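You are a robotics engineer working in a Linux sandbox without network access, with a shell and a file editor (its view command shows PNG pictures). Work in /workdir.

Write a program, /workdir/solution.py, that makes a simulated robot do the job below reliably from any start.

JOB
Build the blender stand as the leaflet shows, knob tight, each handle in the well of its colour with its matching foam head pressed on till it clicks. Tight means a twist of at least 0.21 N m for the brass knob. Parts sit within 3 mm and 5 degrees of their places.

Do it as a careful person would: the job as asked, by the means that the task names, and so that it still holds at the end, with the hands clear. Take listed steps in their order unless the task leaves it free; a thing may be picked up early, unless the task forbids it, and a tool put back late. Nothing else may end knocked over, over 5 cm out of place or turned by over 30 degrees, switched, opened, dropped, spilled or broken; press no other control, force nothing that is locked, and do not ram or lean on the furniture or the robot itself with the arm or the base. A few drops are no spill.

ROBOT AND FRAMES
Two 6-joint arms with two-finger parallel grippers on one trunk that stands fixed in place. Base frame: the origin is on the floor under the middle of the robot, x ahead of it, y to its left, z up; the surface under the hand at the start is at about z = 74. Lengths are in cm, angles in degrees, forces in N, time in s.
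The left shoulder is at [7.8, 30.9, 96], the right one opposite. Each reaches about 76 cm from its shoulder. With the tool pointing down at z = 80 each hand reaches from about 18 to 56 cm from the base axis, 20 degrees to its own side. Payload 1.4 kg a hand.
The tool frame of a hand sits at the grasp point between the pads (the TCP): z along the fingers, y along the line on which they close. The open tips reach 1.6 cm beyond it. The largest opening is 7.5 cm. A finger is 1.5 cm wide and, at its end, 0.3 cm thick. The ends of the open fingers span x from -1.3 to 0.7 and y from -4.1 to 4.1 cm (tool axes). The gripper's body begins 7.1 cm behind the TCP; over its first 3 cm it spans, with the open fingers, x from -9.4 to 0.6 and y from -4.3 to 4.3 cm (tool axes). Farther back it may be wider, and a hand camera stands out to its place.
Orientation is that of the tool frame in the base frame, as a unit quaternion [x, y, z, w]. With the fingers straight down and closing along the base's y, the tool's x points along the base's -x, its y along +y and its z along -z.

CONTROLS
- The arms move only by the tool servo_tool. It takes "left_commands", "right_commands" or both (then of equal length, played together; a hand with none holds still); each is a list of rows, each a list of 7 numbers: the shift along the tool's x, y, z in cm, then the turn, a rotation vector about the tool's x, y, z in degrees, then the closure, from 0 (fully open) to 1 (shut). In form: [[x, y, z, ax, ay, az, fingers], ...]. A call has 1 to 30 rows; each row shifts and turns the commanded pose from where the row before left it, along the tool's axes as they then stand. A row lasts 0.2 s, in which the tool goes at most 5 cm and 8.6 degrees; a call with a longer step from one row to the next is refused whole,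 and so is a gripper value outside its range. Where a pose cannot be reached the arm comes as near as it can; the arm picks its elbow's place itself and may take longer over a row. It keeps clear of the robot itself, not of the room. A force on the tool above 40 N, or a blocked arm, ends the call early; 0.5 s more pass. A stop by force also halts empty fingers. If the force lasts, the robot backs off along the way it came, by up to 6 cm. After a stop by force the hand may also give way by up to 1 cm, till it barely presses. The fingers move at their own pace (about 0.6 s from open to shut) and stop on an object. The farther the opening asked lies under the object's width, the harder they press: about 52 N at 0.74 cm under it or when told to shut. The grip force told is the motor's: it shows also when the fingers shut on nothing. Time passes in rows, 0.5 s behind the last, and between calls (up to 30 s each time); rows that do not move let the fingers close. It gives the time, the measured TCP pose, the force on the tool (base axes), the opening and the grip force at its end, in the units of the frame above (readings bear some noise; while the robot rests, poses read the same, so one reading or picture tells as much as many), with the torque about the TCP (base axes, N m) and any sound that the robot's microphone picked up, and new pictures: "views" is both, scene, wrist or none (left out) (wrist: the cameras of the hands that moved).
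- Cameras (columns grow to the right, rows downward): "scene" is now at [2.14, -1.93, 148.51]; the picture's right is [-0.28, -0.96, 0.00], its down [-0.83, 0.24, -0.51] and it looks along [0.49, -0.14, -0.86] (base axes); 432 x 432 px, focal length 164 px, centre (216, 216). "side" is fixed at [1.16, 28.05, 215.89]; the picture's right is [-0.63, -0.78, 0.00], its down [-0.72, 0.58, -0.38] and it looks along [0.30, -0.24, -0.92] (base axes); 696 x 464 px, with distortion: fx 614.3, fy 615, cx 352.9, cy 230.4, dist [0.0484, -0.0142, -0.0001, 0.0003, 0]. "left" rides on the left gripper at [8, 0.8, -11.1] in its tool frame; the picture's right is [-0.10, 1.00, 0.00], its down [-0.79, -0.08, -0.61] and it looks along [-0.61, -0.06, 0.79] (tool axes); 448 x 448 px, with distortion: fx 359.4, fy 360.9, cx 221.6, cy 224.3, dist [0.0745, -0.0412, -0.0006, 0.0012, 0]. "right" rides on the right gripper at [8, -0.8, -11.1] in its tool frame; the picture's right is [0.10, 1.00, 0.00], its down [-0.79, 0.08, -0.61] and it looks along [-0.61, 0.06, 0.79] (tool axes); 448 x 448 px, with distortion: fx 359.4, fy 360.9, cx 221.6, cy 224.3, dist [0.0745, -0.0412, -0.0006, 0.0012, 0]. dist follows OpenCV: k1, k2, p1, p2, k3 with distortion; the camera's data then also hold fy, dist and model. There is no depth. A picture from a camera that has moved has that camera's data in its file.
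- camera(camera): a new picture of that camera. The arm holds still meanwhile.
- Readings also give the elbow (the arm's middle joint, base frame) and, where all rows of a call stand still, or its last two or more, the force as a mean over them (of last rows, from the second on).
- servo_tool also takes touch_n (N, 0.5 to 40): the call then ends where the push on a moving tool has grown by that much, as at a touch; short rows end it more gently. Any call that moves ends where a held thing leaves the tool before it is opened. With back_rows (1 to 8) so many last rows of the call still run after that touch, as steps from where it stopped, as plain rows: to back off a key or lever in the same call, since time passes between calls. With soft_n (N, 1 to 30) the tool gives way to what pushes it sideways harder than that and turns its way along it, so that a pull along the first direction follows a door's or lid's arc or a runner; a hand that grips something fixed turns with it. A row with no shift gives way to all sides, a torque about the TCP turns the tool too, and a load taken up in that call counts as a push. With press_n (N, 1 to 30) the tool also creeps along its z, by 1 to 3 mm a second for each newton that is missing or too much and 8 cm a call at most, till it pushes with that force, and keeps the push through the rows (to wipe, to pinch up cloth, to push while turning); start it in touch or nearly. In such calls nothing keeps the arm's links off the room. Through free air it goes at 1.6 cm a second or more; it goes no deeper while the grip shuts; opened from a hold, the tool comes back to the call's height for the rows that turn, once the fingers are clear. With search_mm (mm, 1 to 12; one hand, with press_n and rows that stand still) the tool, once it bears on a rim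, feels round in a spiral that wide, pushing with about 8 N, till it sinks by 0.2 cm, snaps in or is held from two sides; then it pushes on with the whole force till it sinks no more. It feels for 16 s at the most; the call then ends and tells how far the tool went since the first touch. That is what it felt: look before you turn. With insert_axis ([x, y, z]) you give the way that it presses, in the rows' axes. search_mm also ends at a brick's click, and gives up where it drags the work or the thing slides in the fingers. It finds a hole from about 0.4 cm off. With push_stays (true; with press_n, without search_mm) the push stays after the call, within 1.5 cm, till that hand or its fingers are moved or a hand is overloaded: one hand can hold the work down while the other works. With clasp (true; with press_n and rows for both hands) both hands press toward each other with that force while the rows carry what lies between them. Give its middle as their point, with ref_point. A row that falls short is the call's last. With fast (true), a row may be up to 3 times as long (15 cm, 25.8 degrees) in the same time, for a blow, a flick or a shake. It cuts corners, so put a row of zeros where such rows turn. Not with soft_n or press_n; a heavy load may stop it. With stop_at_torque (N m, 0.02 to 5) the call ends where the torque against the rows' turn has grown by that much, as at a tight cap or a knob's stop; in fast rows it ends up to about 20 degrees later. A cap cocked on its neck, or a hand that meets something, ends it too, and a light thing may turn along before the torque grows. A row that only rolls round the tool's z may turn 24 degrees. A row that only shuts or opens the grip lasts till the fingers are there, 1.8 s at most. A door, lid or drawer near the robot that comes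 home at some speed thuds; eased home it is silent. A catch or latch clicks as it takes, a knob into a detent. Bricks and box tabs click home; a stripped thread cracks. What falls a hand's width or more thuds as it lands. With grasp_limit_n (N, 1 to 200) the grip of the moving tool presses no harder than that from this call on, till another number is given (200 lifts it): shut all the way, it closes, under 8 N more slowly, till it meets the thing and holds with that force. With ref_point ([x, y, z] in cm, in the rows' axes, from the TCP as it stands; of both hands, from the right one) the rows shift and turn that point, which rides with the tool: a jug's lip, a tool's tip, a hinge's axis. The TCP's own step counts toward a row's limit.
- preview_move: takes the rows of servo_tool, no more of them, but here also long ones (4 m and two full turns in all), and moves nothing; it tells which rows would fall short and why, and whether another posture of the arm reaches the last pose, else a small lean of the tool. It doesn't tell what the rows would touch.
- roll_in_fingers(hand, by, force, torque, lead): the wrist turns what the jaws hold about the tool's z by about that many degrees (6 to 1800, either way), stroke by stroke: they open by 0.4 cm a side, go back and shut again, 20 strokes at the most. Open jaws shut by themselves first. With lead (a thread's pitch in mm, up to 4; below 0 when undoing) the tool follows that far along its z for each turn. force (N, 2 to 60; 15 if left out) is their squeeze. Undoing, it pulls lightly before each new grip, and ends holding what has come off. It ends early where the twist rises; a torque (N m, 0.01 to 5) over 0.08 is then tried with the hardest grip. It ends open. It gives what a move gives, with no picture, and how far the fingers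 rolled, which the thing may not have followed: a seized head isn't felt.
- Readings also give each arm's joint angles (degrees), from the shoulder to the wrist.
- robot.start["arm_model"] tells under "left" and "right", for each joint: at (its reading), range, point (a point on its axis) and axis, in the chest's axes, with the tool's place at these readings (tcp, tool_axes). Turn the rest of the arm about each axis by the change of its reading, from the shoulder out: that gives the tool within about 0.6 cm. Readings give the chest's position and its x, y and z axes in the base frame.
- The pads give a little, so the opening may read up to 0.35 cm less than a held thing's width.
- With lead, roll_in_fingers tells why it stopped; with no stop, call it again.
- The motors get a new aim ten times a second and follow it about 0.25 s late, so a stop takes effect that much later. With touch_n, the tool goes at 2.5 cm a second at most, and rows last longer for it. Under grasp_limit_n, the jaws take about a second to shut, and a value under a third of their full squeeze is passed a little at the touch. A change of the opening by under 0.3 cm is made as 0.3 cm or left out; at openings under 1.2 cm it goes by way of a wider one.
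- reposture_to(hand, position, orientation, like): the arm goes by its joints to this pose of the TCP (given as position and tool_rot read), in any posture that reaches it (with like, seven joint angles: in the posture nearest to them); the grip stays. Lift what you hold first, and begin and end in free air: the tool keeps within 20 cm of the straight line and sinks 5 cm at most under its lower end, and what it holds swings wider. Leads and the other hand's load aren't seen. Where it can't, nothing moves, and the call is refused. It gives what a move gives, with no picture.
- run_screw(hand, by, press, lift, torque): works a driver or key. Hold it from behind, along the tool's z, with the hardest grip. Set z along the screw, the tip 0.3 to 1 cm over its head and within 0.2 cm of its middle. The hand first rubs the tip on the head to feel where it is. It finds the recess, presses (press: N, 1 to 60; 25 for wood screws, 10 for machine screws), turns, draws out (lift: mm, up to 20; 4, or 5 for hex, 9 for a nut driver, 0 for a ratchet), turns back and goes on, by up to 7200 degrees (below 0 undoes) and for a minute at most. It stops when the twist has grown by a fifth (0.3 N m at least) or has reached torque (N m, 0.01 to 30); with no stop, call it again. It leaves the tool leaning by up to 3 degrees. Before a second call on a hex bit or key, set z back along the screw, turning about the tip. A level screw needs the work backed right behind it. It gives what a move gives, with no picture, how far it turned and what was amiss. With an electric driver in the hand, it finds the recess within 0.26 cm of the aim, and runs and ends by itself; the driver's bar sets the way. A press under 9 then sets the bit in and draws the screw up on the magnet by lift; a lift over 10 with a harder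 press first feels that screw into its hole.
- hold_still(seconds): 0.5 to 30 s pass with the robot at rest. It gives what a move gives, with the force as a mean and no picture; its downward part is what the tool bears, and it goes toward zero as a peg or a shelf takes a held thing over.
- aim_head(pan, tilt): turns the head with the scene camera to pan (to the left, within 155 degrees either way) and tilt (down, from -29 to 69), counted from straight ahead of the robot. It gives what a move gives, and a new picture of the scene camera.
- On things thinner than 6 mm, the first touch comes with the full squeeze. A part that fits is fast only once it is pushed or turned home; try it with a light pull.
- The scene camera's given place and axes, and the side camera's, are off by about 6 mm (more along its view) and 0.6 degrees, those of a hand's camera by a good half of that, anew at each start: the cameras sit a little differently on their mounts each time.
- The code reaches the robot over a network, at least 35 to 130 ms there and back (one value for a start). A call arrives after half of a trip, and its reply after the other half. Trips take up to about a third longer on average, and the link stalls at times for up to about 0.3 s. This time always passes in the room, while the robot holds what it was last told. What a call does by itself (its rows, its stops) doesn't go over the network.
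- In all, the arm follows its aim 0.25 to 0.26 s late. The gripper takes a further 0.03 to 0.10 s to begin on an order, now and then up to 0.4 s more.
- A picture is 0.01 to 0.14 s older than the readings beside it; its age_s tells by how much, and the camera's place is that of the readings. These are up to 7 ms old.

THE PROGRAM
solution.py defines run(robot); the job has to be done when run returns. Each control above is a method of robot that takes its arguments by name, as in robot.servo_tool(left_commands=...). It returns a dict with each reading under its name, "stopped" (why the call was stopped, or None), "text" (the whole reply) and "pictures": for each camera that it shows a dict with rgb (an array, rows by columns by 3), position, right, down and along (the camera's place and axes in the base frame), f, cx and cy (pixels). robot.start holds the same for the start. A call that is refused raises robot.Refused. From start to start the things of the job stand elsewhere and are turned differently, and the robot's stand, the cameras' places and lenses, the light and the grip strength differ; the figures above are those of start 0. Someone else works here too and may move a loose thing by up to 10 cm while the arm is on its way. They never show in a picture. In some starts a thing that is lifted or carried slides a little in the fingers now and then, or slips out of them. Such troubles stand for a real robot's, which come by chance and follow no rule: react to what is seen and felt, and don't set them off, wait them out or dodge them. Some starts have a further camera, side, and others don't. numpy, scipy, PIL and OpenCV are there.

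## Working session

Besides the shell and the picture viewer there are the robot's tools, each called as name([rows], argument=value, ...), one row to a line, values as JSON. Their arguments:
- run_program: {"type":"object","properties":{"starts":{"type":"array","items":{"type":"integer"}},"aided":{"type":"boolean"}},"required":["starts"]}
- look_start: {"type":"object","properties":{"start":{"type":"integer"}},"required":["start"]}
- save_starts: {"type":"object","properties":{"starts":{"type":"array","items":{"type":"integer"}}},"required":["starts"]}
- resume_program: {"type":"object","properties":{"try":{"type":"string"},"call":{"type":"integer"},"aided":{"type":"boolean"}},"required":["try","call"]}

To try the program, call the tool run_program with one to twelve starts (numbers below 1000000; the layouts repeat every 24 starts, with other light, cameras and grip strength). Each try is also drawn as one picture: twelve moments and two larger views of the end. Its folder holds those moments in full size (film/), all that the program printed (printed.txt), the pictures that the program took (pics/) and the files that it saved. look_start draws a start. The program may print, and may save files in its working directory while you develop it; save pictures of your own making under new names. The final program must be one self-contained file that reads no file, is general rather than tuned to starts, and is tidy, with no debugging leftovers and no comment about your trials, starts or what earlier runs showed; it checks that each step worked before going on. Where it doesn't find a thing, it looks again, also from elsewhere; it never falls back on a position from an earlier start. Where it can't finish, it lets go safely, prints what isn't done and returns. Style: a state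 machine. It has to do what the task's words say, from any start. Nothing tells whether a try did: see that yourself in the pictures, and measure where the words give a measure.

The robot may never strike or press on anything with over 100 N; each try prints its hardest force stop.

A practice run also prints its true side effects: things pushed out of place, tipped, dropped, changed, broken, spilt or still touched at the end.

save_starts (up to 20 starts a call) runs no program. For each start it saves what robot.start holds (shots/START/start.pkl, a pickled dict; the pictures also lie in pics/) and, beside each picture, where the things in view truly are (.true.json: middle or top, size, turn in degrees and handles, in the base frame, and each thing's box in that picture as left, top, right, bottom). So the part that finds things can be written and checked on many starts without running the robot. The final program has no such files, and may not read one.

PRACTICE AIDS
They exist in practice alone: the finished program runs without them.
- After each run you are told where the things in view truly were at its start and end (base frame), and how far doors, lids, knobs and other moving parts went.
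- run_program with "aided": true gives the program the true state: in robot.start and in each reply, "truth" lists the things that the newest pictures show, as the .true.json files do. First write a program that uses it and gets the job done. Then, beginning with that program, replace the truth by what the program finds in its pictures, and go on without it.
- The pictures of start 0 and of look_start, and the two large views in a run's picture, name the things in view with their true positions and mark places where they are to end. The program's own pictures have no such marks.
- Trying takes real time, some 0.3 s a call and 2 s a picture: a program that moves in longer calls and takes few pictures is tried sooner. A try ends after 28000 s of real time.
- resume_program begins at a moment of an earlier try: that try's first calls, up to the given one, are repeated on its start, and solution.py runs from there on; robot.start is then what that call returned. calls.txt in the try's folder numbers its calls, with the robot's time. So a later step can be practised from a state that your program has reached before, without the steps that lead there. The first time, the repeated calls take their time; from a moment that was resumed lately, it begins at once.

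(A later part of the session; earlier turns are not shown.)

View /workdir/runs/030_start304/film.png

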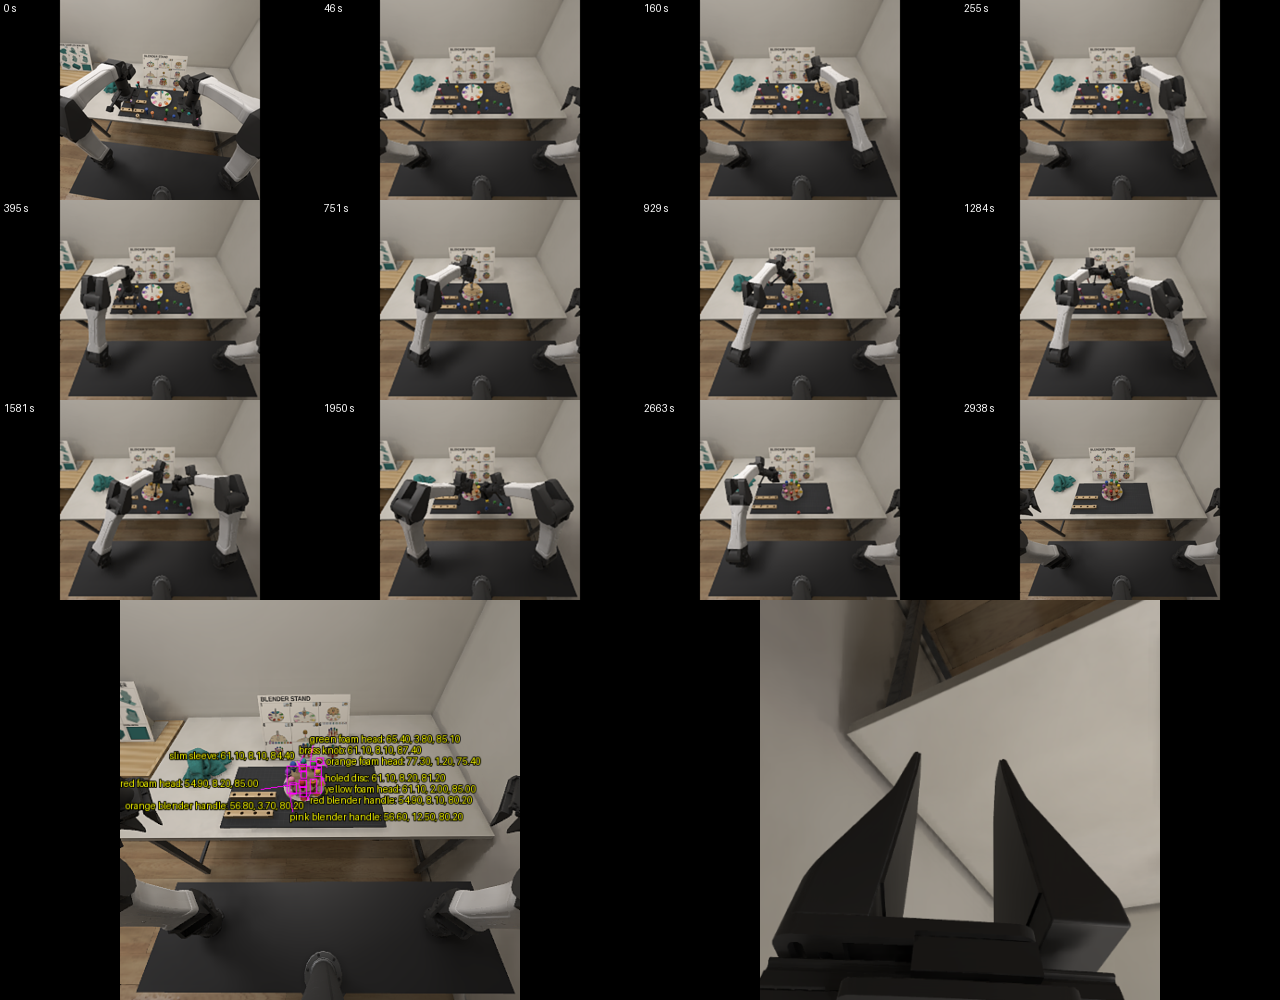

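```bash
cd /workdir; ls; wc -l src/*.py; cat src/k_job.py
```

```text
an
build.py
dev
dhov.pkl
final030.py
k16.pkl
k17.pkl
lg.sh
mont.py
pics
runs
shots
solution.py
src
src016
src017
src019
src022
src023
src024
src025
src030
start0
sv
up.py
v
   195 src/a_geom.py
   144 src/b_view.py
   189 src/c_fit.py
    31 src/d_hand.py
   178 src/e_parts.py
   181 src/f_bench.py
   208 src/g_find.py
   143 src/g_measure.py
   288 src/h_arm.py
   296 src/i_plan.py
   154 src/j_scout.py
   262 src/j_seat.py
   324 src/k_job.py
  2593 total


# ---------------------------------------------------------------------------------------------- the job

PATIENCE = 11  # troubles and detours with one part before it is given up


class Job:
    """The state machine. Each state is a method that returns the next one."""

    def __init__(self, robot):
        self.robot, self.rig = robot, Rig(robot)
        self.bench = self.planner = self.scout = None
        self.part = self.choice = self.arm = self.fitter = None
        self.aside, self.shut_in = False, []  # whether the part is only to be set down elsewhere; others that are
        self.regrip = False  # whether the part is to be set down and taken anew
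        self.troubles, self.reviews = Counter(), 0

    def run(self):
        state = self.survey
        while state:
            log("--", state.__name__, self.part.name if self.part else "")  # dev
            try:
                state = state()
            except (Trouble, ArithmeticError, ValueError, LookupError, cv2.error) as trouble:
                print(f"Trouble: {trouble}.")
                if not isinstance(trouble, Trouble): log("CRASH", traceback.format_exc())  # dev
                self.troubles[self.part] += 1
                state = self.recover if self.troubles[self.part] < PATIENCE + 3 else self.finish

    # ------------------------------------------------------------------ finding things

    def survey(self):
        """Finds the plate, calibrates the arms on it and maps the table."""
        for arm in self.rig.arms:
            self.rig.follow(arm, [arm.kinematics.solve(parking(arm))[0]], rest=0)
        for pan, tilt in ((0, 55), (-20, 45), (20, 45), (0, 65)):
            picture = self.robot.aim_head(pan=pan, tilt=tilt)["pictures"]["scene"]
            rough, score = spot_plate(View(picture, white_balance([picture])), (25, -35), (75, 35), "faint ")
            if score > 4.2:
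                break
        else:
            raise Trouble("the base plate is nowhere to be seen")
        bench = self.bench = Bench(rough)
        self.planner = Planner(self.rig, bench)
        self.scout = Scout(self.rig, bench, self.planner)
        shots = self.scout.sweep(SURVEY + ROUND_THE_PLATE)
        for arm in self.rig.arms:
            arm.gain = white_balance([shot.picture for shot in shots if shot.arm is arm])
        sightings = [(shot, *seen) for shot in shots for seen in [sight_plate(shot, rough)] if seen]
        if min(sum(shot.arm is arm for shot, _, _ in sightings) for arm in self.rig.arms) < 4:
            raise Trouble("the hands' cameras don't see enough of the base plate")
        bench.frame = bench.plate = calibrate(self.rig.arms, sightings, rough)
        log("plate", self.bench.plate[:3, 3], heading(self.bench.plate[:3, 0]), len(sightings), [a.offsets for a in self.rig.arms])  # dev
        take_stock(bench, [view_of(shot) for shot in shots])
        self.shut_in = [part for part in bench.parts.values() if self.planner.shut_in(part)]
        log("shut in", [part.name for part in self.shut_in])  # dev
        return self.choose

    def choose(self):
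        """The next part of the leaflet's first open step: far seats first, and what gave much trouble last."""
        todo = [part for part in self.bench.parts.values() if not part.seated]
        if not todo:
            return self.review
        self.shut_in = [part for part in self.shut_in if self.troubles[part] < 5]
        part = min(self.shut_in or todo, key=lambda p: (p.step, self.troubles[p] > 5, -self.bench.seat(p)[0, 3]))
        self.part, self.aside, self.regrip, self.fitter = part, bool(self.shut_in), False, None
        if self.part.name in SKIP: self.part.seated = True; return self.choose  # dev
        if self.part.kind == STOP: return None  # dev
        return self.locate if self.troubles[part] < PATIENCE else self.finish

    def locate(self):
        """Takes a close look at the part. After trouble with a head, its bare handle is looked at too."""
        part, bench = self.part, self.bench
        self.rig.head = part if part.kind == "head" else None
        found = None if part.pose is None else self.scout.inspect(part, part.pose)
        if found is None:
            part.lose()
            found = self.scout.hunt(part, part.last_seen)
        if found is None:
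            self.troubles[part] += 1
            raise Trouble(f"the {part.name} is nowhere to be seen")
        part.pose, part.keyed = found, not part.square or slope_of(found) < 25
        bench.allow_for(part)
        if part.kind == "head" and self.troubles[part] and not bench.over_seat(part, found):
            handle = bench.parts[part.mates[0]]
            if handle.seated and not self.scout.witness(handle):
                handle.seated = False
                return self.choose
        return self.plan

    def plan(self):
        """Chooses the arm and the grip. With none, what is in the way is moved first, or the part is drawn nearer."""
        self.choice = self.planner.pick(self.part, self.aside)
        blocker = None if self.choice else self.planner.blocker(self.part)
        if blocker:
            self.troubles[self.part] += 1
            self.part, self.aside = blocker, True
            return self.locate
        self.choice = self.choice or self.planner.rake(self.part)
        if self.choice is None:
            raise Trouble(f"no way to take the {self.part.name}")
        return self.approach

    # ------------------------------------------------------------------ taking a part

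    def approach(self):
        part, choice = self.part, self.choice
        arm, part.pose = choice.arm, choice.pose
        self.arm = arm
        log("pick", arm.hand, "cost", choice.cost, "angles", arm.kinematics.solve(choice.pose @ choice.grip)[0], "tilt", angle_between((choice.pose @ choice.grip)[:3, 2], -Z))  # dev
        self.scout.park(self.rig.other(arm))
        self.rig.grip(arm, choice.opening, rows=0)
        self.scout.go(arm, shifted(part.pose @ choice.grip, PICK_RISE * Z))
        views = self.rig.look(arm)
        found = track(self.bench, views, part, part.pose, pose(part.middle), [0.4, 0.4, 0.3, 1.5, 1.5, 1.5],
                      [1.5, 1.5, 0.7, 4, 4, 4])
        log("hover", found.pose[:3, 3] - part.pose[:3, 3], "share", found.share, found.count)  # dev
        show("hover", views, part.shape, found.pose)  # dev
        if found.share > 0.45 and found.count >= 15:
            part.pose = found.pose
        elif not hidden(self.bench.hiders((part.name, "post")), apply(part.pose, part.grip * Z), views[0].eye[None], 0.5)[0]:
            raise Trouble(f"the {part.name} isn't where it was")
        return self.descend

    def descend(self):
        part, arm, rig, tool = self.part, self.arm, self.rig, self.part.pose @ self.choice.grip
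        rig.straight(arm, shifted(tool, 2.8 * Z))
        rig.settle(arm, shifted(tool, 2.8 * Z))
        for rise in (2, 1.2, 0.6):
            rig.steer(arm, shifted(tool, rise * Z))
            if arm.force[2] > 9:
                rig.straight(arm, shifted(arm.tool, 3 * Z))
                raise Trouble(f"the hand met something on its way to the {part.name}")
        return self.grasp if self.choice.opening else self.draw_nearer

    def draw_nearer(self):
        """Presses lightly on the part with the shut fingertips and pulls it toward the shoulder."""
        part, arm, rig = self.part, self.arm, self.rig
        pull, unloaded = -RAKE * arm.outward(part.middle), arm.force[2]
        for depth in np.arange(-0.3, 1.3, 0.3):
            tool = shifted(part.pose @ self.choice.grip, -depth * Z)
            rig.steer(arm, tool, learn=0.3 * (depth < 0))
            log("  rake", depth, "miss", arm.tool[:3, 3] - tool[:3, 3], "F", arm.force)  # dev
            if arm.force[2] > unloaded + 4.5 or arm.tool[2, 3] - tool[2, 3] > 0.35:
                break
        part.lose()
        self.troubles[part] += 1
        rig.follow(arm, arm.line(tool, shifted(tool, pull))[0], 0.4, rest=1)
        log("  raked", arm.tool[:3, 3] - tool[:3, 3], "F", arm.force)  # dev
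        rig.straight(arm, shifted(tool, pull + PICK_RISE * Z))
        rig.grip(arm, part.width + PICK_ROOM)
        return self.choose

    def grasp(self):
        part, arm, rig = self.part, self.arm, self.rig
        place, tool = part.pose, part.pose @ self.choice.grip
        rig.steer(arm, tool)
        before = arm.tool  # dev
        rig.grip(arm, 0)
        log("grasp: miss", step_to(before, tool), "gap", arm.gap, "of", part.width, "force", arm.force, "moved", step_to(before, arm.tool), "sag", arm.sag)  # dev
        if not part.fills(arm.gap):
            raise Trouble(f"the fingers missed the {part.name}")
        arm.load = Load(part, inverse(arm.tool) @ place @ self.choice.aligned)
        part.lose()
        if self.bench.over_seat(part, place):
            seat = self.bench.seat(part)
            spin = heading(place[:3, 0]) - heading(seat[:3, 0])
            self.fitter = Fitter(self.scout, arm, seat @ pose(rotation=about(Z, spin - wrap(spin, 90) * part.square)))
            return self.align
        rig.straight(arm, shifted(arm.tool, PICK_RISE * Z))
        return self.heft

    def heft(self):
        """Sees how the part lies in the fingers."""
        measure_held(self.bench, self.arm, self.rig.look(self.arm), [0.15, 0.15, 0.15, 2, 3, 2])
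        return self.carry

    def carry(self):
        part, arm = self.part, self.arm
        place, to_seat = self.planner.put(arm, self.aside or self.regrip)
        fitter = Fitter(self.scout, arm, place)
        log("put", to_seat, place[:3, 3], "slope", slope_of(place), "angles", arm.kinematics.solve(fitter.tool_for(0))[0], "tilt", angle_between(fitter.tool_for(0)[:3, 2], -Z))  # dev
        self.scout.park(self.rig.other(arm))
        self.scout.go(arm, fitter.tool_for(part.entry + 2 if to_seat else 4), pace=2.0)
        self.fitter = fitter
        return self.align if to_seat else self.set_down

    def set_down(self):
        """Puts the part on the mat, to take it anew."""
        self.fitter.touch_down()
        self.part.pose = self.arm.tool @ self.arm.load.pose
        self.let_go(PICK_RISE)
        self.troubles[self.part] += 1
        self.shut_in = [part for part in self.shut_in if part is not self.part]
        return self.choose

    # ------------------------------------------------------------------ putting it in

    def align(self):
        part, fitter = self.part, self.fitter
        fitter.call_observer()
        for rise in (1.4, 0.5):
            if fitter.rise() > part.entry + rise:
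                fitter.lower(part.entry + rise, 0.3, 12)
            fitter.sight()
        return {"knob": self.screw_on, "head": self.press_on}.get(part.kind, self.insert)

    def insert(self):
        if self.part.square:
            self.fitter.slide_on()
        else:
            self.fitter.sink()
        return self.release

    def screw_on(self):
        fitter = self.fitter
        fitter.enter(self.part.entry, 0.35, 5)
        fitter.aside = pose()
        self.scout.park(self.rig.other(self.arm))
        Turner(self.rig, self.planner, self.arm, fitter.tool_for(fitter.rise() - 0.1)).tighten()
        return self.release

    def press_on(self):
        self.fitter.press_on()
        return self.release

    def let_go(self, rise):
        self.open(self.arm)
        self.rig.straight(self.arm, shifted(self.arm.tool, rise * Z))

    def release(self):
        part = self.part
        top = STUD_TOP - part.seat[2] if part.square else part.height
        rise, part.pose = self.fitter.rise(), self.fitter.place
        self.let_go(max(top + 1.8 - part.grip - rise, 2))
        return self.check

    def check(self):
        part = self.part
        views, slack = self.scout.anchored(self.rig.look(*self.rig.arms), apply(part.pose, part.grip * Z))
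        part.seated = confirm(self.bench, views, slack, part) or self.scout.witness(part)
        if not part.seated:
            raise Trouble(f"the {part.name} isn't in its place")
        twist = wrap(heading(part.pose[:3, 0]) - heading(self.bench.plate[:3, 0]), 90)
        if part.kind == "disc" and abs(twist) > 1.1 + 0.2 * self.troubles[part]:
            part.seated = False
            raise Trouble("the holes of the disc aren't right over the wells")
        return self.choose

    # ------------------------------------------------------------------ troubles and the end

    def recover(self):
        """Goes on with a part that is still in the hand, or sets it down for a new grip; else starts that part anew.

        What is fast is let go where it is, and so is a head low on its pin, which would take its handle along.
        """
        part, arm, fitter = self.part, self.arm, self.fitter
        if part is None:
            return self.survey
        if arm is None:
            return self.choose
        self.fitter, low = None, arm.tool
        stuck = part.kind == "head" and arm.load is not None and fitter is not None and fitter.rise() < 0.3
        if arm.load is not None and part.fills(arm.gap) and not (part.fast or stuck):
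            if fitter:
                self.rig.straight(arm, shifted(low, max(part.entry + 2 - fitter.rise(), 1) * Z))
            if not part.fast:
                self.regrip = self.troubles[part] % 2 == 0 or self.troubles[part] >= PATIENCE
                return self.carry if self.aside or self.regrip else self.heft
            self.rig.straight(arm, low)
        if arm.load is not None and (part.fast or stuck):
            clicked = part.fast and part.kind == "head"
            part.pose = self.bench.seat(part) if clicked else arm.tool @ arm.load.pose
            self.let_go(3)
            return self.check if clicked else self.choose
        if arm.load is not None:
            part.last_seen = apply(arm.tool, PAD)
        self.open(arm)
        return self.choose

    def review(self):
        """Looks the finished stand over from both sides. The heads vouch for what lies under them."""
        self.reviews += 1
        views, middle = [], self.bench.plate[:3, 3] + 7 * Z
        for arm in self.rig.arms:
            self.scout.park(self.rig.other(arm))
            for aside in (-35, 35):
                views.append(self.scout.look_at(arm, middle, 34, 62, facing(heading(middle - arm.kinematics.root) + aside, 15)))
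        views, slack = self.scout.anchored(views, middle)
        for part in self.bench.parts.values():
            if part.kind == "head":
                part.seated = confirm(self.bench, views, slack, part) or self.scout.witness(part)
        done = all(part.seated for part in self.bench.parts.values())
        return self.finish if done or self.reviews > 2 else self.choose

    def finish(self):
        """Sets down what is still held, takes both hands clear and tells how things stand."""
        for arm, step in itertools.product(self.rig.arms, (self.unload, self.open, self.scout.park)) if self.scout else ():
            try:
                step(arm)
            except Trouble as trouble:
                print(f"Trouble: {trouble}.")
        undone = [part.name for part in (self.bench.parts if self.bench else all_parts()).values() if not part.seated]
        print(f"Not done: {', '.join(undone)}." if undone else "The stand is built.")

    def unload(self, arm):
        if arm.load is not None and not arm.load.part.fast:
            held = arm.tool @ arm.load.pose
            height = held[2, 3] - arm.load.part.depth(held[:3, 2]) - self.bench.floor(held[:3, 3])
            Fitter(self.scout, arm, shifted(held, -height * Z)).touch_down()

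    def open(self, arm):
        arm.load = None
        if arm.closure == 1:
            opening = max(arm.gap, self.part.width) + RELEASE_ROOM
            try:
                self.rig.grip(arm, opening)
            except Stopped:  # a jolt as the part comes free halts the fingers
                self.rig.grip(arm, opening)


def run(robot):
    Job(robot).run()
```

```bash
cd /workdir; cat src/j_scout.py
```

```text
# ---------------------------------------------------------------------------------------------- looking around

# places to look at, in the plate's frame on an arm's own side: x, y, distance, slope of the view, its turn outward
SURVEY = ((-17, 12, 38, 20, 0), (-17, 32, 38, 20, 0), (-4, 34, 36, 25, 20), (10, 34, 36, 35, 0), (10, 16, 34, 35, 0),
          (-6, 18, 36, 25, 30))
ROUND_THE_PLATE = ((0, 0, 30, 25, 0), (0, 0, 30, 35, 45), (0, 0, 32, 60, 35), (0, 0, 30, 55, 0), (0, 0, 32, 60, -35),
                   (0, 0, 30, 35, -50))


def parking(arm):
    return pose([26, 45 * SIDE[arm.hand], 103], attitude(30 * SIDE[arm.hand], 10))


def facing(yaw, scale):
    """A cost for the yaws of a camera that should face one way."""
    return lambda yaws: (wrap(yaws - yaw) / scale) ** 2


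def across(yaw):
    """A cost for the yaws of a camera that should look across a direction, from either side."""
    return lambda yaws: excess(abs(abs(wrap(yaws - yaw)) - 90) - 15, 18)


class Scout:
    """Moves the arms through free air, and finds things with their cameras."""

    def __init__(self, rig, bench, planner):
        self.rig, self.bench, self.planner = rig, bench, planner

    def go(self, arm, goal, pace=3.0, rest=2):
        up, across, down = self.planner.route(arm, goal)
        self.rig.follow(arm, [*up[1:], *across[1:], *down[1:]], pace, rest)

    def park(self, arm):
        if np.linalg.norm(step_to(arm.tool, parking(arm))) > 5:
            self.go(arm, parking(arm), rest=0)

    def viewpoint(self, arm, *wish):
        options = self.planner.viewpoints(arm, *wish)
        if not options:
            raise Trouble(f"no place for the {arm.hand} camera")
        return options[0][1]

    def look_at(self, arm, *wish):
        self.go(arm, self.viewpoint(arm, *wish), rest=1)
        return self.rig.look(arm)[0]

    def nearest_arm(self, point):
        return min(self.rig.arms, key=lambda arm: np.linalg.norm(arm.kinematics.root - point))

    def sweep(self, stops):
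        """Pictures of places beside the plate, from one arm after the other."""
        shots = []
        for arm in self.rig.arms:
            self.park(self.rig.other(arm))
            for x, y, distance, slope, aside in stops:
                point = apply(self.bench.plate, [x, y * SIDE[arm.hand], 0])
                yaw = heading(point - arm.kinematics.root) + aside * SIDE[arm.hand]
                self.go(arm, self.viewpoint(arm, point, distance, slope, facing(yaw, 20)), rest=1)
                picture = self.rig.pictures(arm)[0]
                shots.append(Shot(arm, arm.read - arm.lag, arm.gap, picture))
        return shots

    def inspect(self, part, rough):
        """Two close looks at where a part should be. Gives its fitted pose, or None if it isn't there."""
        bench, point = self.bench, apply(rough, part.height / 2 * Z)
        arm, hiders = self.nearest_arm(point), bench.hiders((part.name, "post"))
        self.park(self.rig.other(arm))
        distance = 20 + part.radius + 0.7 * part.height
        views = [self.look_at(arm, point, distance, 10, lambda yaws: 0, hiders)]
        first, along = heading(point - views[0].eye), heading(rough[:3, 2])

        def yaw_cost(yaws):
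            if part.square and slope_of(rough) > 30:
                return (wrap(yaws - along, 180) / 20) ** 2
            return excess(45 - abs(wrap(yaws - first)), 20)

        views.append(self.look_at(arm, point, distance, 50, yaw_cost, hiders))
        clean = views if part.material == "white" and bench.floor(point) > MAT_TOP else unexplained(bench, views, part)
        options = [(0, rough[:3, 3], rough[:3, 2]), polish(bench, clean, part, rough[:3, 3], rough[:3, 2], (0.3, 0.25, 0.15)),
                   search_at(bench, clean, part, point, [0])]

        def weighed(option):
            found = measure(bench, views, part, pose(option[1], swing(Z, option[2])))
            score = likeness(clean, part, found.pose[None, :3, 3], found.pose[None, :3, 2])[0]
            return found.share + score - 0.1 * (slope_of(found.pose) > 1), found, score

        fits = [weighed(option) for option in options]
        if max(merit for merit, _, _ in fits) < 1.65:
            fits += [weighed(search_at(bench, clean, part, point, [slope])) for slope in slopes_of(part)]
            top = apply(max(fits, key=lambda option: option[0])[1].pose, part.grip * Z)
            fits.append(weighed(search_at(bench, clean, part, top, [0])))
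        _, found, score = max(fits, key=lambda option: option[0])
        log("inspect", part.name, found.pose[:3, 3], "slope", slope_of(found.pose), "yaw", heading(found.pose[:3, 0]), "share", found.share, found.count, "like", score, [slope_of(f.pose) for m, f, s in fits], [m for m, f, s in fits])  # dev
        show("inspect", views, part.shape, found.pose)  # dev
        at_seat = bench.over_seat(part, found.pose)
        lowest = bench.seat(part)[2, 3] - 0.6 if at_seat else bench.floor(found.pose[:3, 3], -2) - 1
        doubtful = part.reversible and not at_seat and found.share + score < 1.55 and not bore_seen(views, part, found.pose)
        if doubtful or found.pose[2, 3] - part.depth(found.pose[:3, 2]) < lowest:
            return None
        return found.pose if found.share > 0.5 and found.count >= 25 and score > max(0.4, 1.1 - found.share) else None

    def anchored(self, views, point, hiders=()):
        """Some pictures, set right by the stand near a point, and how many pixels each may still be off."""
        follow_stand(self.bench, views, hiders)
        slack = [UNANCHORED] * len(views)
        for whole, least in ((False, 45), (True, 15)):
            if UNANCHORED in slack:
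                sights, stand = stand_in(self.bench, views, hiders, whole)
                slack = [anchor(sight, stand, self.bench.plate, point, least) if pixels == UNANCHORED else pixels
                         for sight, pixels in zip(sights, slack)]
        return views, slack

    def witness(self, part):
        """Whether a part is seen in its seat from the side, by one hand's camera or else by the other's."""
        point = apply(self.bench.seat(part), part.grip * Z)
        hiders = self.bench.hiders((part.name, *part.mates))
        for arm in sorted(self.rig.arms, key=lambda arm: np.linalg.norm(arm.kinematics.root - point)):
            self.park(self.rig.other(arm))
            self.go(arm, self.viewpoint(arm, point, 28, 62, lambda yaws: 0, hiders))
            if confirm(self.bench, *self.anchored(self.rig.look(arm), point), part):
                return True
        return False

    def hunt(self, part, near):
        """Looks for a part round a place, then on the whole table. Gives its fitted pose, or None."""
        seat = self.bench.seat(part)
        for rise in (0.3, part.entry) if near is not None and np.hypot(*(near - seat[:3, 3])[:2]) < 3 else ():
            found = self.inspect(part, shifted(seat, rise * Z))
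            if found is not None:
                return found
        if near is not None:
            arm = self.nearest_arm(near)
            self.park(self.rig.other(arm))
            ahead = heading(near - arm.kinematics.root)
            views = [self.look_at(arm, np.r_[near[:2], MAT_TOP], 42, 25, facing(ahead + aside, 25)) for aside in (-45, 0, 45)]
            found = self.verify(part, views, near, 2)
            if found is not None:
                return found
        return self.verify(part, [view_of(shot) for shot in self.sweep(SURVEY + ROUND_THE_PLATE[:1])], None, 4)

    def verify(self, part, views, near, count):
        """Inspects the likeliest places of a part in some pictures."""
        tried = []
        for score, rough in search(self.bench, unexplained(self.bench, views, part), part, near):
            if score > 0.3 and len(tried) < count and all(np.linalg.norm(rough[:3, 3] - spot) > 2 for spot in tried):
                log("seek", score, rough[:3, 3], slope_of(rough))  # dev
                tried.append(rough[:3, 3])
                found = self.inspect(part, rough)
                if found is not None:
                    return found
        return None
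```

```bash
cd /workdir; cat src/i_plan.py
```

```text
# ---------------------------------------------------------------------------------------------- planning

TRAVEL_HEIGHT = 85.5  # above everything that stands loose on the table
SIGHT_ANGLE = 19.0  # from the tool's axis to the middle of what its camera sees past the fingers
GRID_STEP = 5
GRID = np.arange(-180.0, 180.0, GRID_STEP)
GRIPS = pose(rotation=attitude(GRID[None], GRID[:, None])) @ pose(-PAD)  # by tilt and yaw, about the pads' point
PICK_ROOM, RELEASE_ROOM, PICK_RISE = 1.8, 0.9, 5.0
RAKE = 4.5  # how far a part that is out of reach is drawn nearer
DETOUR = 6.0  # the cost of setting a part down and taking it anew
# pose is the part's; grip and aligned lie in its frame: the tool's pose, and its own once the fingers have shut
Pick = namedtuple("Pick", "cost arm pose grip aligned opening")


def excess(value, scale):
    return (np.maximum(value, 0) / scale) ** 2


def hidden(hiders, point, eyes, grow=0.3):
    """From which of some places a point is hidden."""
    return np.any([shape.hides(place, point, eyes, grow) for shape, place in hiders] + [np.zeros(len(eyes), bool)], 0)


class Planner:
    """Chooses grips, viewpoints and ways that keep clear of what is on the table."""

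    def __init__(self, rig, bench):
        self.rig, self.bench = rig, bench

    def room(self, arm, angles, skip=()):
        """The room that an arm has at each of some joint angles, and the height of its lowest point."""
        other = self.rig.other(arm)
        centres, radii = arm.body(angles)
        room = np.minimum(self.bench.clearance(centres, radii, skip), arm.own_room(angles, arm.balls()))
        for theirs, sizes in map(other.body, [other.angles, *other.claims]):
            apart = cdist(centres.reshape(-1, 3), theirs).reshape(len(centres), len(radii), -1) - radii[:, None] - sizes
            apart -= np.where((radii[:, None] == LINK) & (sizes == LINK), 4, 1.5)
            room = np.minimum(room, apart.min((1, 2)))
        return room, (centres[..., 2] - radii).min(1)

    def exits(self, arm, tool):
        """Straight ways from a pose up into free air, each with its cost."""
        home, out = -arm.outward(tool[:3, 3]), []
        least = min(1.0, arm.kinematics.solve(tool)[1] - 0.3)
        for rise, back in itertools.product((0, 3, 6, 9, 13, 17), (0, 4, 10)):
            angles, margin = arm.line(tool, shifted(tool, rise * Z + back * home))
            if margin > min(least, -0.6):
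                room, lowest = self.room(arm, angles)
                if room.min() > min(room[0] - 0.2, 1.0) and room[-1] > 1.2:
                    cost = rise + 1.5 * back + 4 * max(TRAVEL_HEIGHT - lowest[-1], 0) + 15 * (margin < least)
                    out.append((cost, angles, lowest[-1]))
        return out

    def departures(self, arm):
        """The same from where an arm is. If it is hemmed in, it goes straight up as far as it can."""
        lines = [arm.line(arm.tool, shifted(arm.tool, rise * Z)) for rise in (12, 9, 6, 3, 1)]
        angles = max(lines, key=lambda line: min(line[1], -0.6))[0]
        return self.exits(arm, arm.tool) or [(0, angles, self.room(arm, angles)[1][-1])]

    def route(self, arm, goal):
        """Three stretches of joint angles to a pose: up, across and down."""
        pairs = sorted(itertools.product(self.departures(arm), self.exits(arm, goal)),
                       key=lambda pair: pair[0][0] + pair[1][0])
        high = arm.kinematics.solve(pose([34, 18 * SIDE[arm.hand], 102], attitude(-15 * SIDE[arm.hand], 25)))[0]
        for via in ([], [high]):
            for (_, up, first), (_, down, last) in pairs[:10] + pairs[10::6]:
                across = arm.spread([up[-1], *via, down[-1]], 1.5, 4)
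                room, lowest = self.room(arm, across)
                if room.min() > min(room[0] - 0.1, 1.2) and lowest.min() > min(first, last, TRAVEL_HEIGHT) - 0.7:
                    return up, across, down[::-1]
        raise Trouble(f"no free way for the {arm.hand} arm")

    def viewpoints(self, arm, point, distance, slope, yaw_cost=lambda yaws: 0, hiders=(), also=()):
        """Tool poses from which an arm's camera sees a point, the best first, each with its cost.

        The slope is that of the line of sight from straight down. Points named by also had better be unhidden too.
        """
        yaws, slopes, distances = (a.ravel() for a in np.meshgrid(
            np.arange(-150.0, 151, 7.5), np.arange(0.0, 81, 5), distance + np.array([-3, 0, 3, 6, 10, 15, 22])))
        rotations = attitude(yaws, slopes - SIGHT_ANGLE)
        reach = arm.mount[:3, 3] + distances[:, None] * (about(Y, -SIGHT_ANGLE) @ Z)
        tools = pose(point - (rotations @ reach[..., None])[..., 0], rotations)
        angles, margins = arm.kinematics.solve(tools)
        costs = (((slopes - slope) / 12) ** 2 + ((distances - distance) / 5) ** 2 + yaw_cost(yaws)
                 + excess(12 - margins, 8) + (angles[:, 4] / 70) ** 2 + (angles[:, 5] / 90) ** 2)
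        order = np.flatnonzero(margins > 3)
        order, out = order[np.argsort(costs[order])], []
        for first in range(0, len(order), 120):
            batch = order[first:first + 120]
            room, lowest = self.room(arm, angles[batch])
            eyes = (tools[batch] @ arm.mount)[:, :3, 3]
            extra = 10 * hidden(hiders, point, eyes) + sum(2 * hidden(hiders, spot, eyes) for spot in also)
            out += [(cost, tools[i]) for i, cost, ok in
                    zip(batch, costs[batch] + extra, (room > 2.2) & (lowest > TRAVEL_HEIGHT - 3)) if ok]
            if out and min(cost for cost, _ in out) < costs[batch[-1]]:
                break
        return sorted(out, key=lambda option: option[0])

    def hold_costs(self, arm, tools, opening, rise, skip):
        """What it costs to come down by rise into each of some tool poses; infinite where it can't be done."""
        angles, margins = arm.kinematics.solve(tools)
        margins = np.minimum(margins, arm.kinematics.solve(shifted(tools, rise * Z))[1])
        costs, ok = np.full(margins.shape, np.inf), (margins > 1) & (tools[..., 2, 2] < 0.05)
        if ok.any():
            balls = hand_balls(opening)
            room = self.bench.clearance(apply(tools[ok], balls[:, :3]), balls[:, 3], skip)
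            room = np.minimum(room, arm.own_room(angles[ok], balls) - 1)
            tilts = np.degrees(np.arccos(-tools[ok][:, 2, 2].clip(-1, 1)))
            costs[ok] = np.where(room > 0, excess(0.9 - room, 0.35) + excess(14 - margins[ok], 7)
                                 + excess(abs(tilts - 22) - 8, 25) + (angles[ok][:, 4] / 45) ** 2
                                 + (angles[ok][:, 5] / 75) ** 2, np.inf)
        return costs

    def pick_costs(self, arm, part, tools, opening):
        """The same for tool poses that take a part, which the hand's camera had better see before."""
        skip = (part.name, *part.mates) if self.bench.over_seat(part, part.pose) else (part.name,)
        costs = self.hold_costs(arm, tools, opening, PICK_RISE, skip)
        ok = costs < 4 * DETOUR
        if ok.any():
            eyes = (tools[ok] @ arm.mount)[:, :3, 3] + PICK_RISE * Z
            costs[ok] += 2.5 * hidden(self.bench.hiders((*skip, "post")), apply(part.pose, part.grip * Z), eyes, 0.5)
        return costs

    def seat_costs(self, arm, part, tools):
        """The same for tool poses that hold a part in its seat, whose mouth the hand's camera had better see."""
        drops, skip = part.drop(tools[..., 2, 2]), (part.name, *part.mates)
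        costs = excess(drops, 1.5) + self.hold_costs(arm, shifted(tools, drops[..., None] * Z), part.width + RELEASE_ROOM,
                                                     part.entry + 1, skip)
        ok = costs < 3 * DETOUR
        if part.kind in ("handle", "head") and ok.any():
            mouth, eyes = self.bench.seat(part)[:3, 3] + part.entry * Z, (tools[ok] @ arm.mount)[:, :3, 3] + part.entry * Z
            near = [(other.shape, other.pose) for other in self.bench.parts.values()
                    if other.seated and other.name not in (*skip, "disc", "spacer")]
            slopes, tilts = np.degrees(np.arccos([unit(eyes - mouth)[:, 2], -tools[ok][:, 2, 2].clip(-1, 1)]))
            costs[ok] += 1.5 * hidden(near, mouth, eyes, 0.6)
            costs[ok] += (excess(50 - slopes, 8) + excess(tilts - 42, 5)) * (part.kind == "head")
        return costs

    def seat_table(self, arm, part):
        """The cost of seating a part for each grip on it."""
        table = self.seat_costs(arm, part, self.bench.seat(part) @ pose(part.grip * Z) @ GRIPS)
        if part.square:
            return np.tile(table.reshape(len(GRID), 4, -1).min(1), 4)
        return table.min(1, keepdims=True) + 0 * GRID

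    def free_spots(self, part):
        """Some free places on the mat in easy reach."""
        points = self.bench.level(MAT_TOP + 0.5)[::3, ::3].reshape(-1, 3)
        points = points[self.bench.within_mat(points) > part.radius + 1.5]
        rooms = self.bench.clearance(points[:, None], np.zeros(1), (part.name,), False)
        spots = []
        for middle in ([33, 0], [33, 17], [33, -17]):
            costs = np.linalg.norm(points[:, :2] - middle, axis=1) + 3 * np.maximum(part.radius + 5 - rooms, 0)
            for _ in range(3):
                for spot in spots:
                    costs[np.linalg.norm(points - spot, axis=1) < 4.5] = np.inf
                costs[rooms < part.radius + 1] = np.inf
                if np.isfinite(costs.min()):
                    spots.append(points[costs.argmin()])
        return [np.r_[spot[:2], MAT_TOP] for spot in spots]

    def detours(self, part):
        """For each arm the ways to set a part down, as (spot, slope of its axis, costs by grip tilt and yaw)."""
        arms, out = self.rig.arms, {arm: [] for arm in self.rig.arms}
        onward = {arm: self.seat_table(arm, part).min(1) for arm in arms}
        spots = self.free_spots(part)
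        standing, lying = (DETOUR + 4, DETOUR + 1) if part.kind == "handle" else (DETOUR, 2 * DETOUR)

        def tables(spot, height):
            return {arm: self.hold_costs(arm, pose(spot + height * Z) @ GRIPS, part.width + PICK_ROOM, PICK_RISE,
                                         (part.name,)) for arm in arms}

        def sloped(table, slope):
            return np.roll(table, slope // GRID_STEP, 0)

        for spot in spots:
            table = tables(spot, part.grip)
            after = standing + min((table[arm].min(1) + onward[arm]).min() for arm in arms)
            for arm, lean in itertools.product(arms, range(-part.lean, part.lean + 1, GRID_STEP)):
                out[arm].append((spot, lean, sloped(table[arm], lean) + after + (lean / 10) ** 2))
        if part.name == "disc":
            return out
        onward = {arm: np.min([onward[arm]] + [costs.min(1) for _, _, costs in out[arm]], 0) for arm in arms}
        for spot in spots[::2]:
            table = tables(spot, part.radius)
            after = lying + np.min([np.roll((sloped(table[arm], slope) + onward[arm][:, None]).min(0), half)
                                    for arm in arms for slope, half in ((90, 0), (-90, len(GRID) // 2))], 0)
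            for arm, slope in itertools.product(arms, (80, 90, 100, -80, -90, -100)):
                out[arm].append((spot, slope, sloped(table[arm], slope) + np.roll(after, (slope < 0) * len(GRID) // 2)
                                 + (abs(slope) != 90)))
        return out

    def takes(self, part):
        """The ways to take a part, each with tables of grips and costs.

        A lying tube may also be taken near its end, or askew: the shutting fingers turn it their way.
        """
        lying = part.reversible and slope_of(part.pose) > 60
        skews, heights = (range(-40, 41, 10), (part.grip, part.height - 0.8)) if lying else ((0,), (part.grip,))
        for arm, stance, skew, height in itertools.product(self.rig.arms, part.stances(), skews, heights):
            aligned = inverse(stance) @ pose(part.middle, about(Z, skew)) @ pose(-part.middle) @ stance
            grips = aligned @ pose(height * Z) @ GRIPS
            opening = abs(about(Z, skew)[0, :2]) @ [part.width, part.height] + PICK_ROOM
            costs = self.pick_costs(arm, part, stance @ grips, opening) + abs(skew) / 5 + 5 * (height - part.grip)
            yield Pick(costs, arm, stance, grips, aligned, opening)

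    def pick(self, part, aside=False):
        """The best way to take a part, or None: so that it can be seated at once, or else set down for a better grip."""
        takes = list(self.takes(part))

        def best(onward):
            totals, take = min(((take.cost + onward[take.arm], take) for take in takes), key=lambda pair: pair[0].min())
            return take._replace(cost=totals.min(), grip=take.grip.reshape(-1, 4, 4)[totals.argmin()])

        choice = best({arm: self.seat_table(arm, part) if part.keyed and not aside else np.inf for arm in self.rig.arms})
        if choice.cost > DETOUR + 3:
            onward = {arm: np.min([np.full(len(GRID), np.inf)] + [table.min(1) for _, _, table in ways], 0)[:, None]
                      for arm, ways in self.detours(part).items()}
            choice = min(choice, best(onward), key=lambda option: option.cost)
        return choice if np.isfinite(choice.cost) else None

    def rake(self, part):
        """The best way to lay the side of a finger on a part, its tip well behind the top, and draw it nearer, or None."""
        options, top = [], np.r_[part.middle[:2], part.pose[2, 3] + part.depth(-part.pose[:3, 2])]
        for arm in self.rig.arms:
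            outward = arm.outward(top)
            yaws, tilts, rolls, beyond = (a.ravel() for a in np.meshgrid(
                heading(outward) + np.arange(-30, 31, 10), np.arange(30, 71, 2.5), (-90, 90), (1.0, 1.3, 1.6)))
            tips = top + beyond[:, None] * (about(Z, yaws) @ X)
            tools = pose(tips, attitude(yaws, tilts) @ about(Z, rolls)) @ pose(-FINGERTIP)
            costs = 10 * (1.6 - beyond) + sum(
                self.hold_costs(arm, shifted(tools, -back * outward - 0.5 * Z), 0, PICK_RISE, (part.name,))
                for back in (0, RAKE / 2, RAKE))
            options.append(Pick(costs.min(), arm, part.pose, inverse(part.pose) @ tools[costs.argmin()], pose(), 0))
        choice = min(options, key=lambda option: option.cost)
        return choice if np.isfinite(choice.cost) else None

    def pick_if(self, part, changes):
        """The best way to take a part if some others had other poses."""
        poses = {other: other.pose for other in changes}
        try:
            for other, place in changes.items():
                other.pose = place
            return self.pick(part)
        finally:
            for other, place in poses.items():
                other.pose = place

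    def blocker(self, part):
        """A loose part that has to be moved, alone or with one more, before another can be taken, or None."""
        near = [other for other in self.bench.parts.values() if other is not part and other.pose is not None
                and not other.seated and np.linalg.norm(other.middle - part.middle) < 18]
        for count in (1, 2) if self.pick_if(part, dict.fromkeys(near)) else ():
            options = []
            for group in itertools.combinations(near, count):
                freed = self.pick_if(part, dict.fromkeys(group))
                options += [(freed.cost + taken.cost, other) for other in group
                            for taken in [freed and self.pick(other, True)] if taken]
            if options:
                return min(options, key=lambda option: option[0])[1]
        return None

    def shut_in(self, part):
        """Whether the growing stand will be so much in the way of a part that it is better moved now."""
        if part.pose is None or self.bench.local(part.middle)[0] < 0:
            return False
        others = [other for other in self.bench.parts.values() if other is not part]
        stand = {other: self.bench.seat(other) for other in others if other.step <= part.step}
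        later = self.pick_if(part, stand)
        if later and later.cost < DETOUR + 3:
            return False
        now = self.pick(part, True)
        if now is None:
            return later is None and self.pick_if(part, {**dict.fromkeys(others), **stand}) is None
        return later is None or later.cost > now.cost + 3

    def put(self, arm, aside=False):
        """Where to take the part in a hand: its pose there, and whether that is its seat."""
        part, held = arm.load
        places = self.bench.seat(part) @ pose(rotation=about(Z, GRID[::90 // GRID_STEP] if part.square else GRID))
        costs = self.seat_costs(arm, part, places @ inverse(held))
        best = costs.min() if part.keyed and not aside else np.inf, places[costs.argmin()], True
        if best[0] > DETOUR + 2:
            tilt = math.degrees(math.atan2(-held[0, 2], -held[2, 2]))
            row = round((tilt + 180) / GRID_STEP) % len(GRID)
            spin = about(Z, -heading(held[1, :3]) + 90)
            for spot, slope, table in self.detours(part)[arm]:
                if table[row].min() < best[0]:
                    rotation = about(Z, GRID[table[row].argmin()]) @ about(Y, slope) @ spin
                    foot = spot - rotation[:, 2] * [1, 1, 0] * part.grip + part.depth(rotation[:, 2]) * Z
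                    best = table[row].min(), pose(foot, rotation), False
        if not np.isfinite(best[0]):
            raise Trouble(f"no way to put the {part.name} down")
        return best[1:]
```

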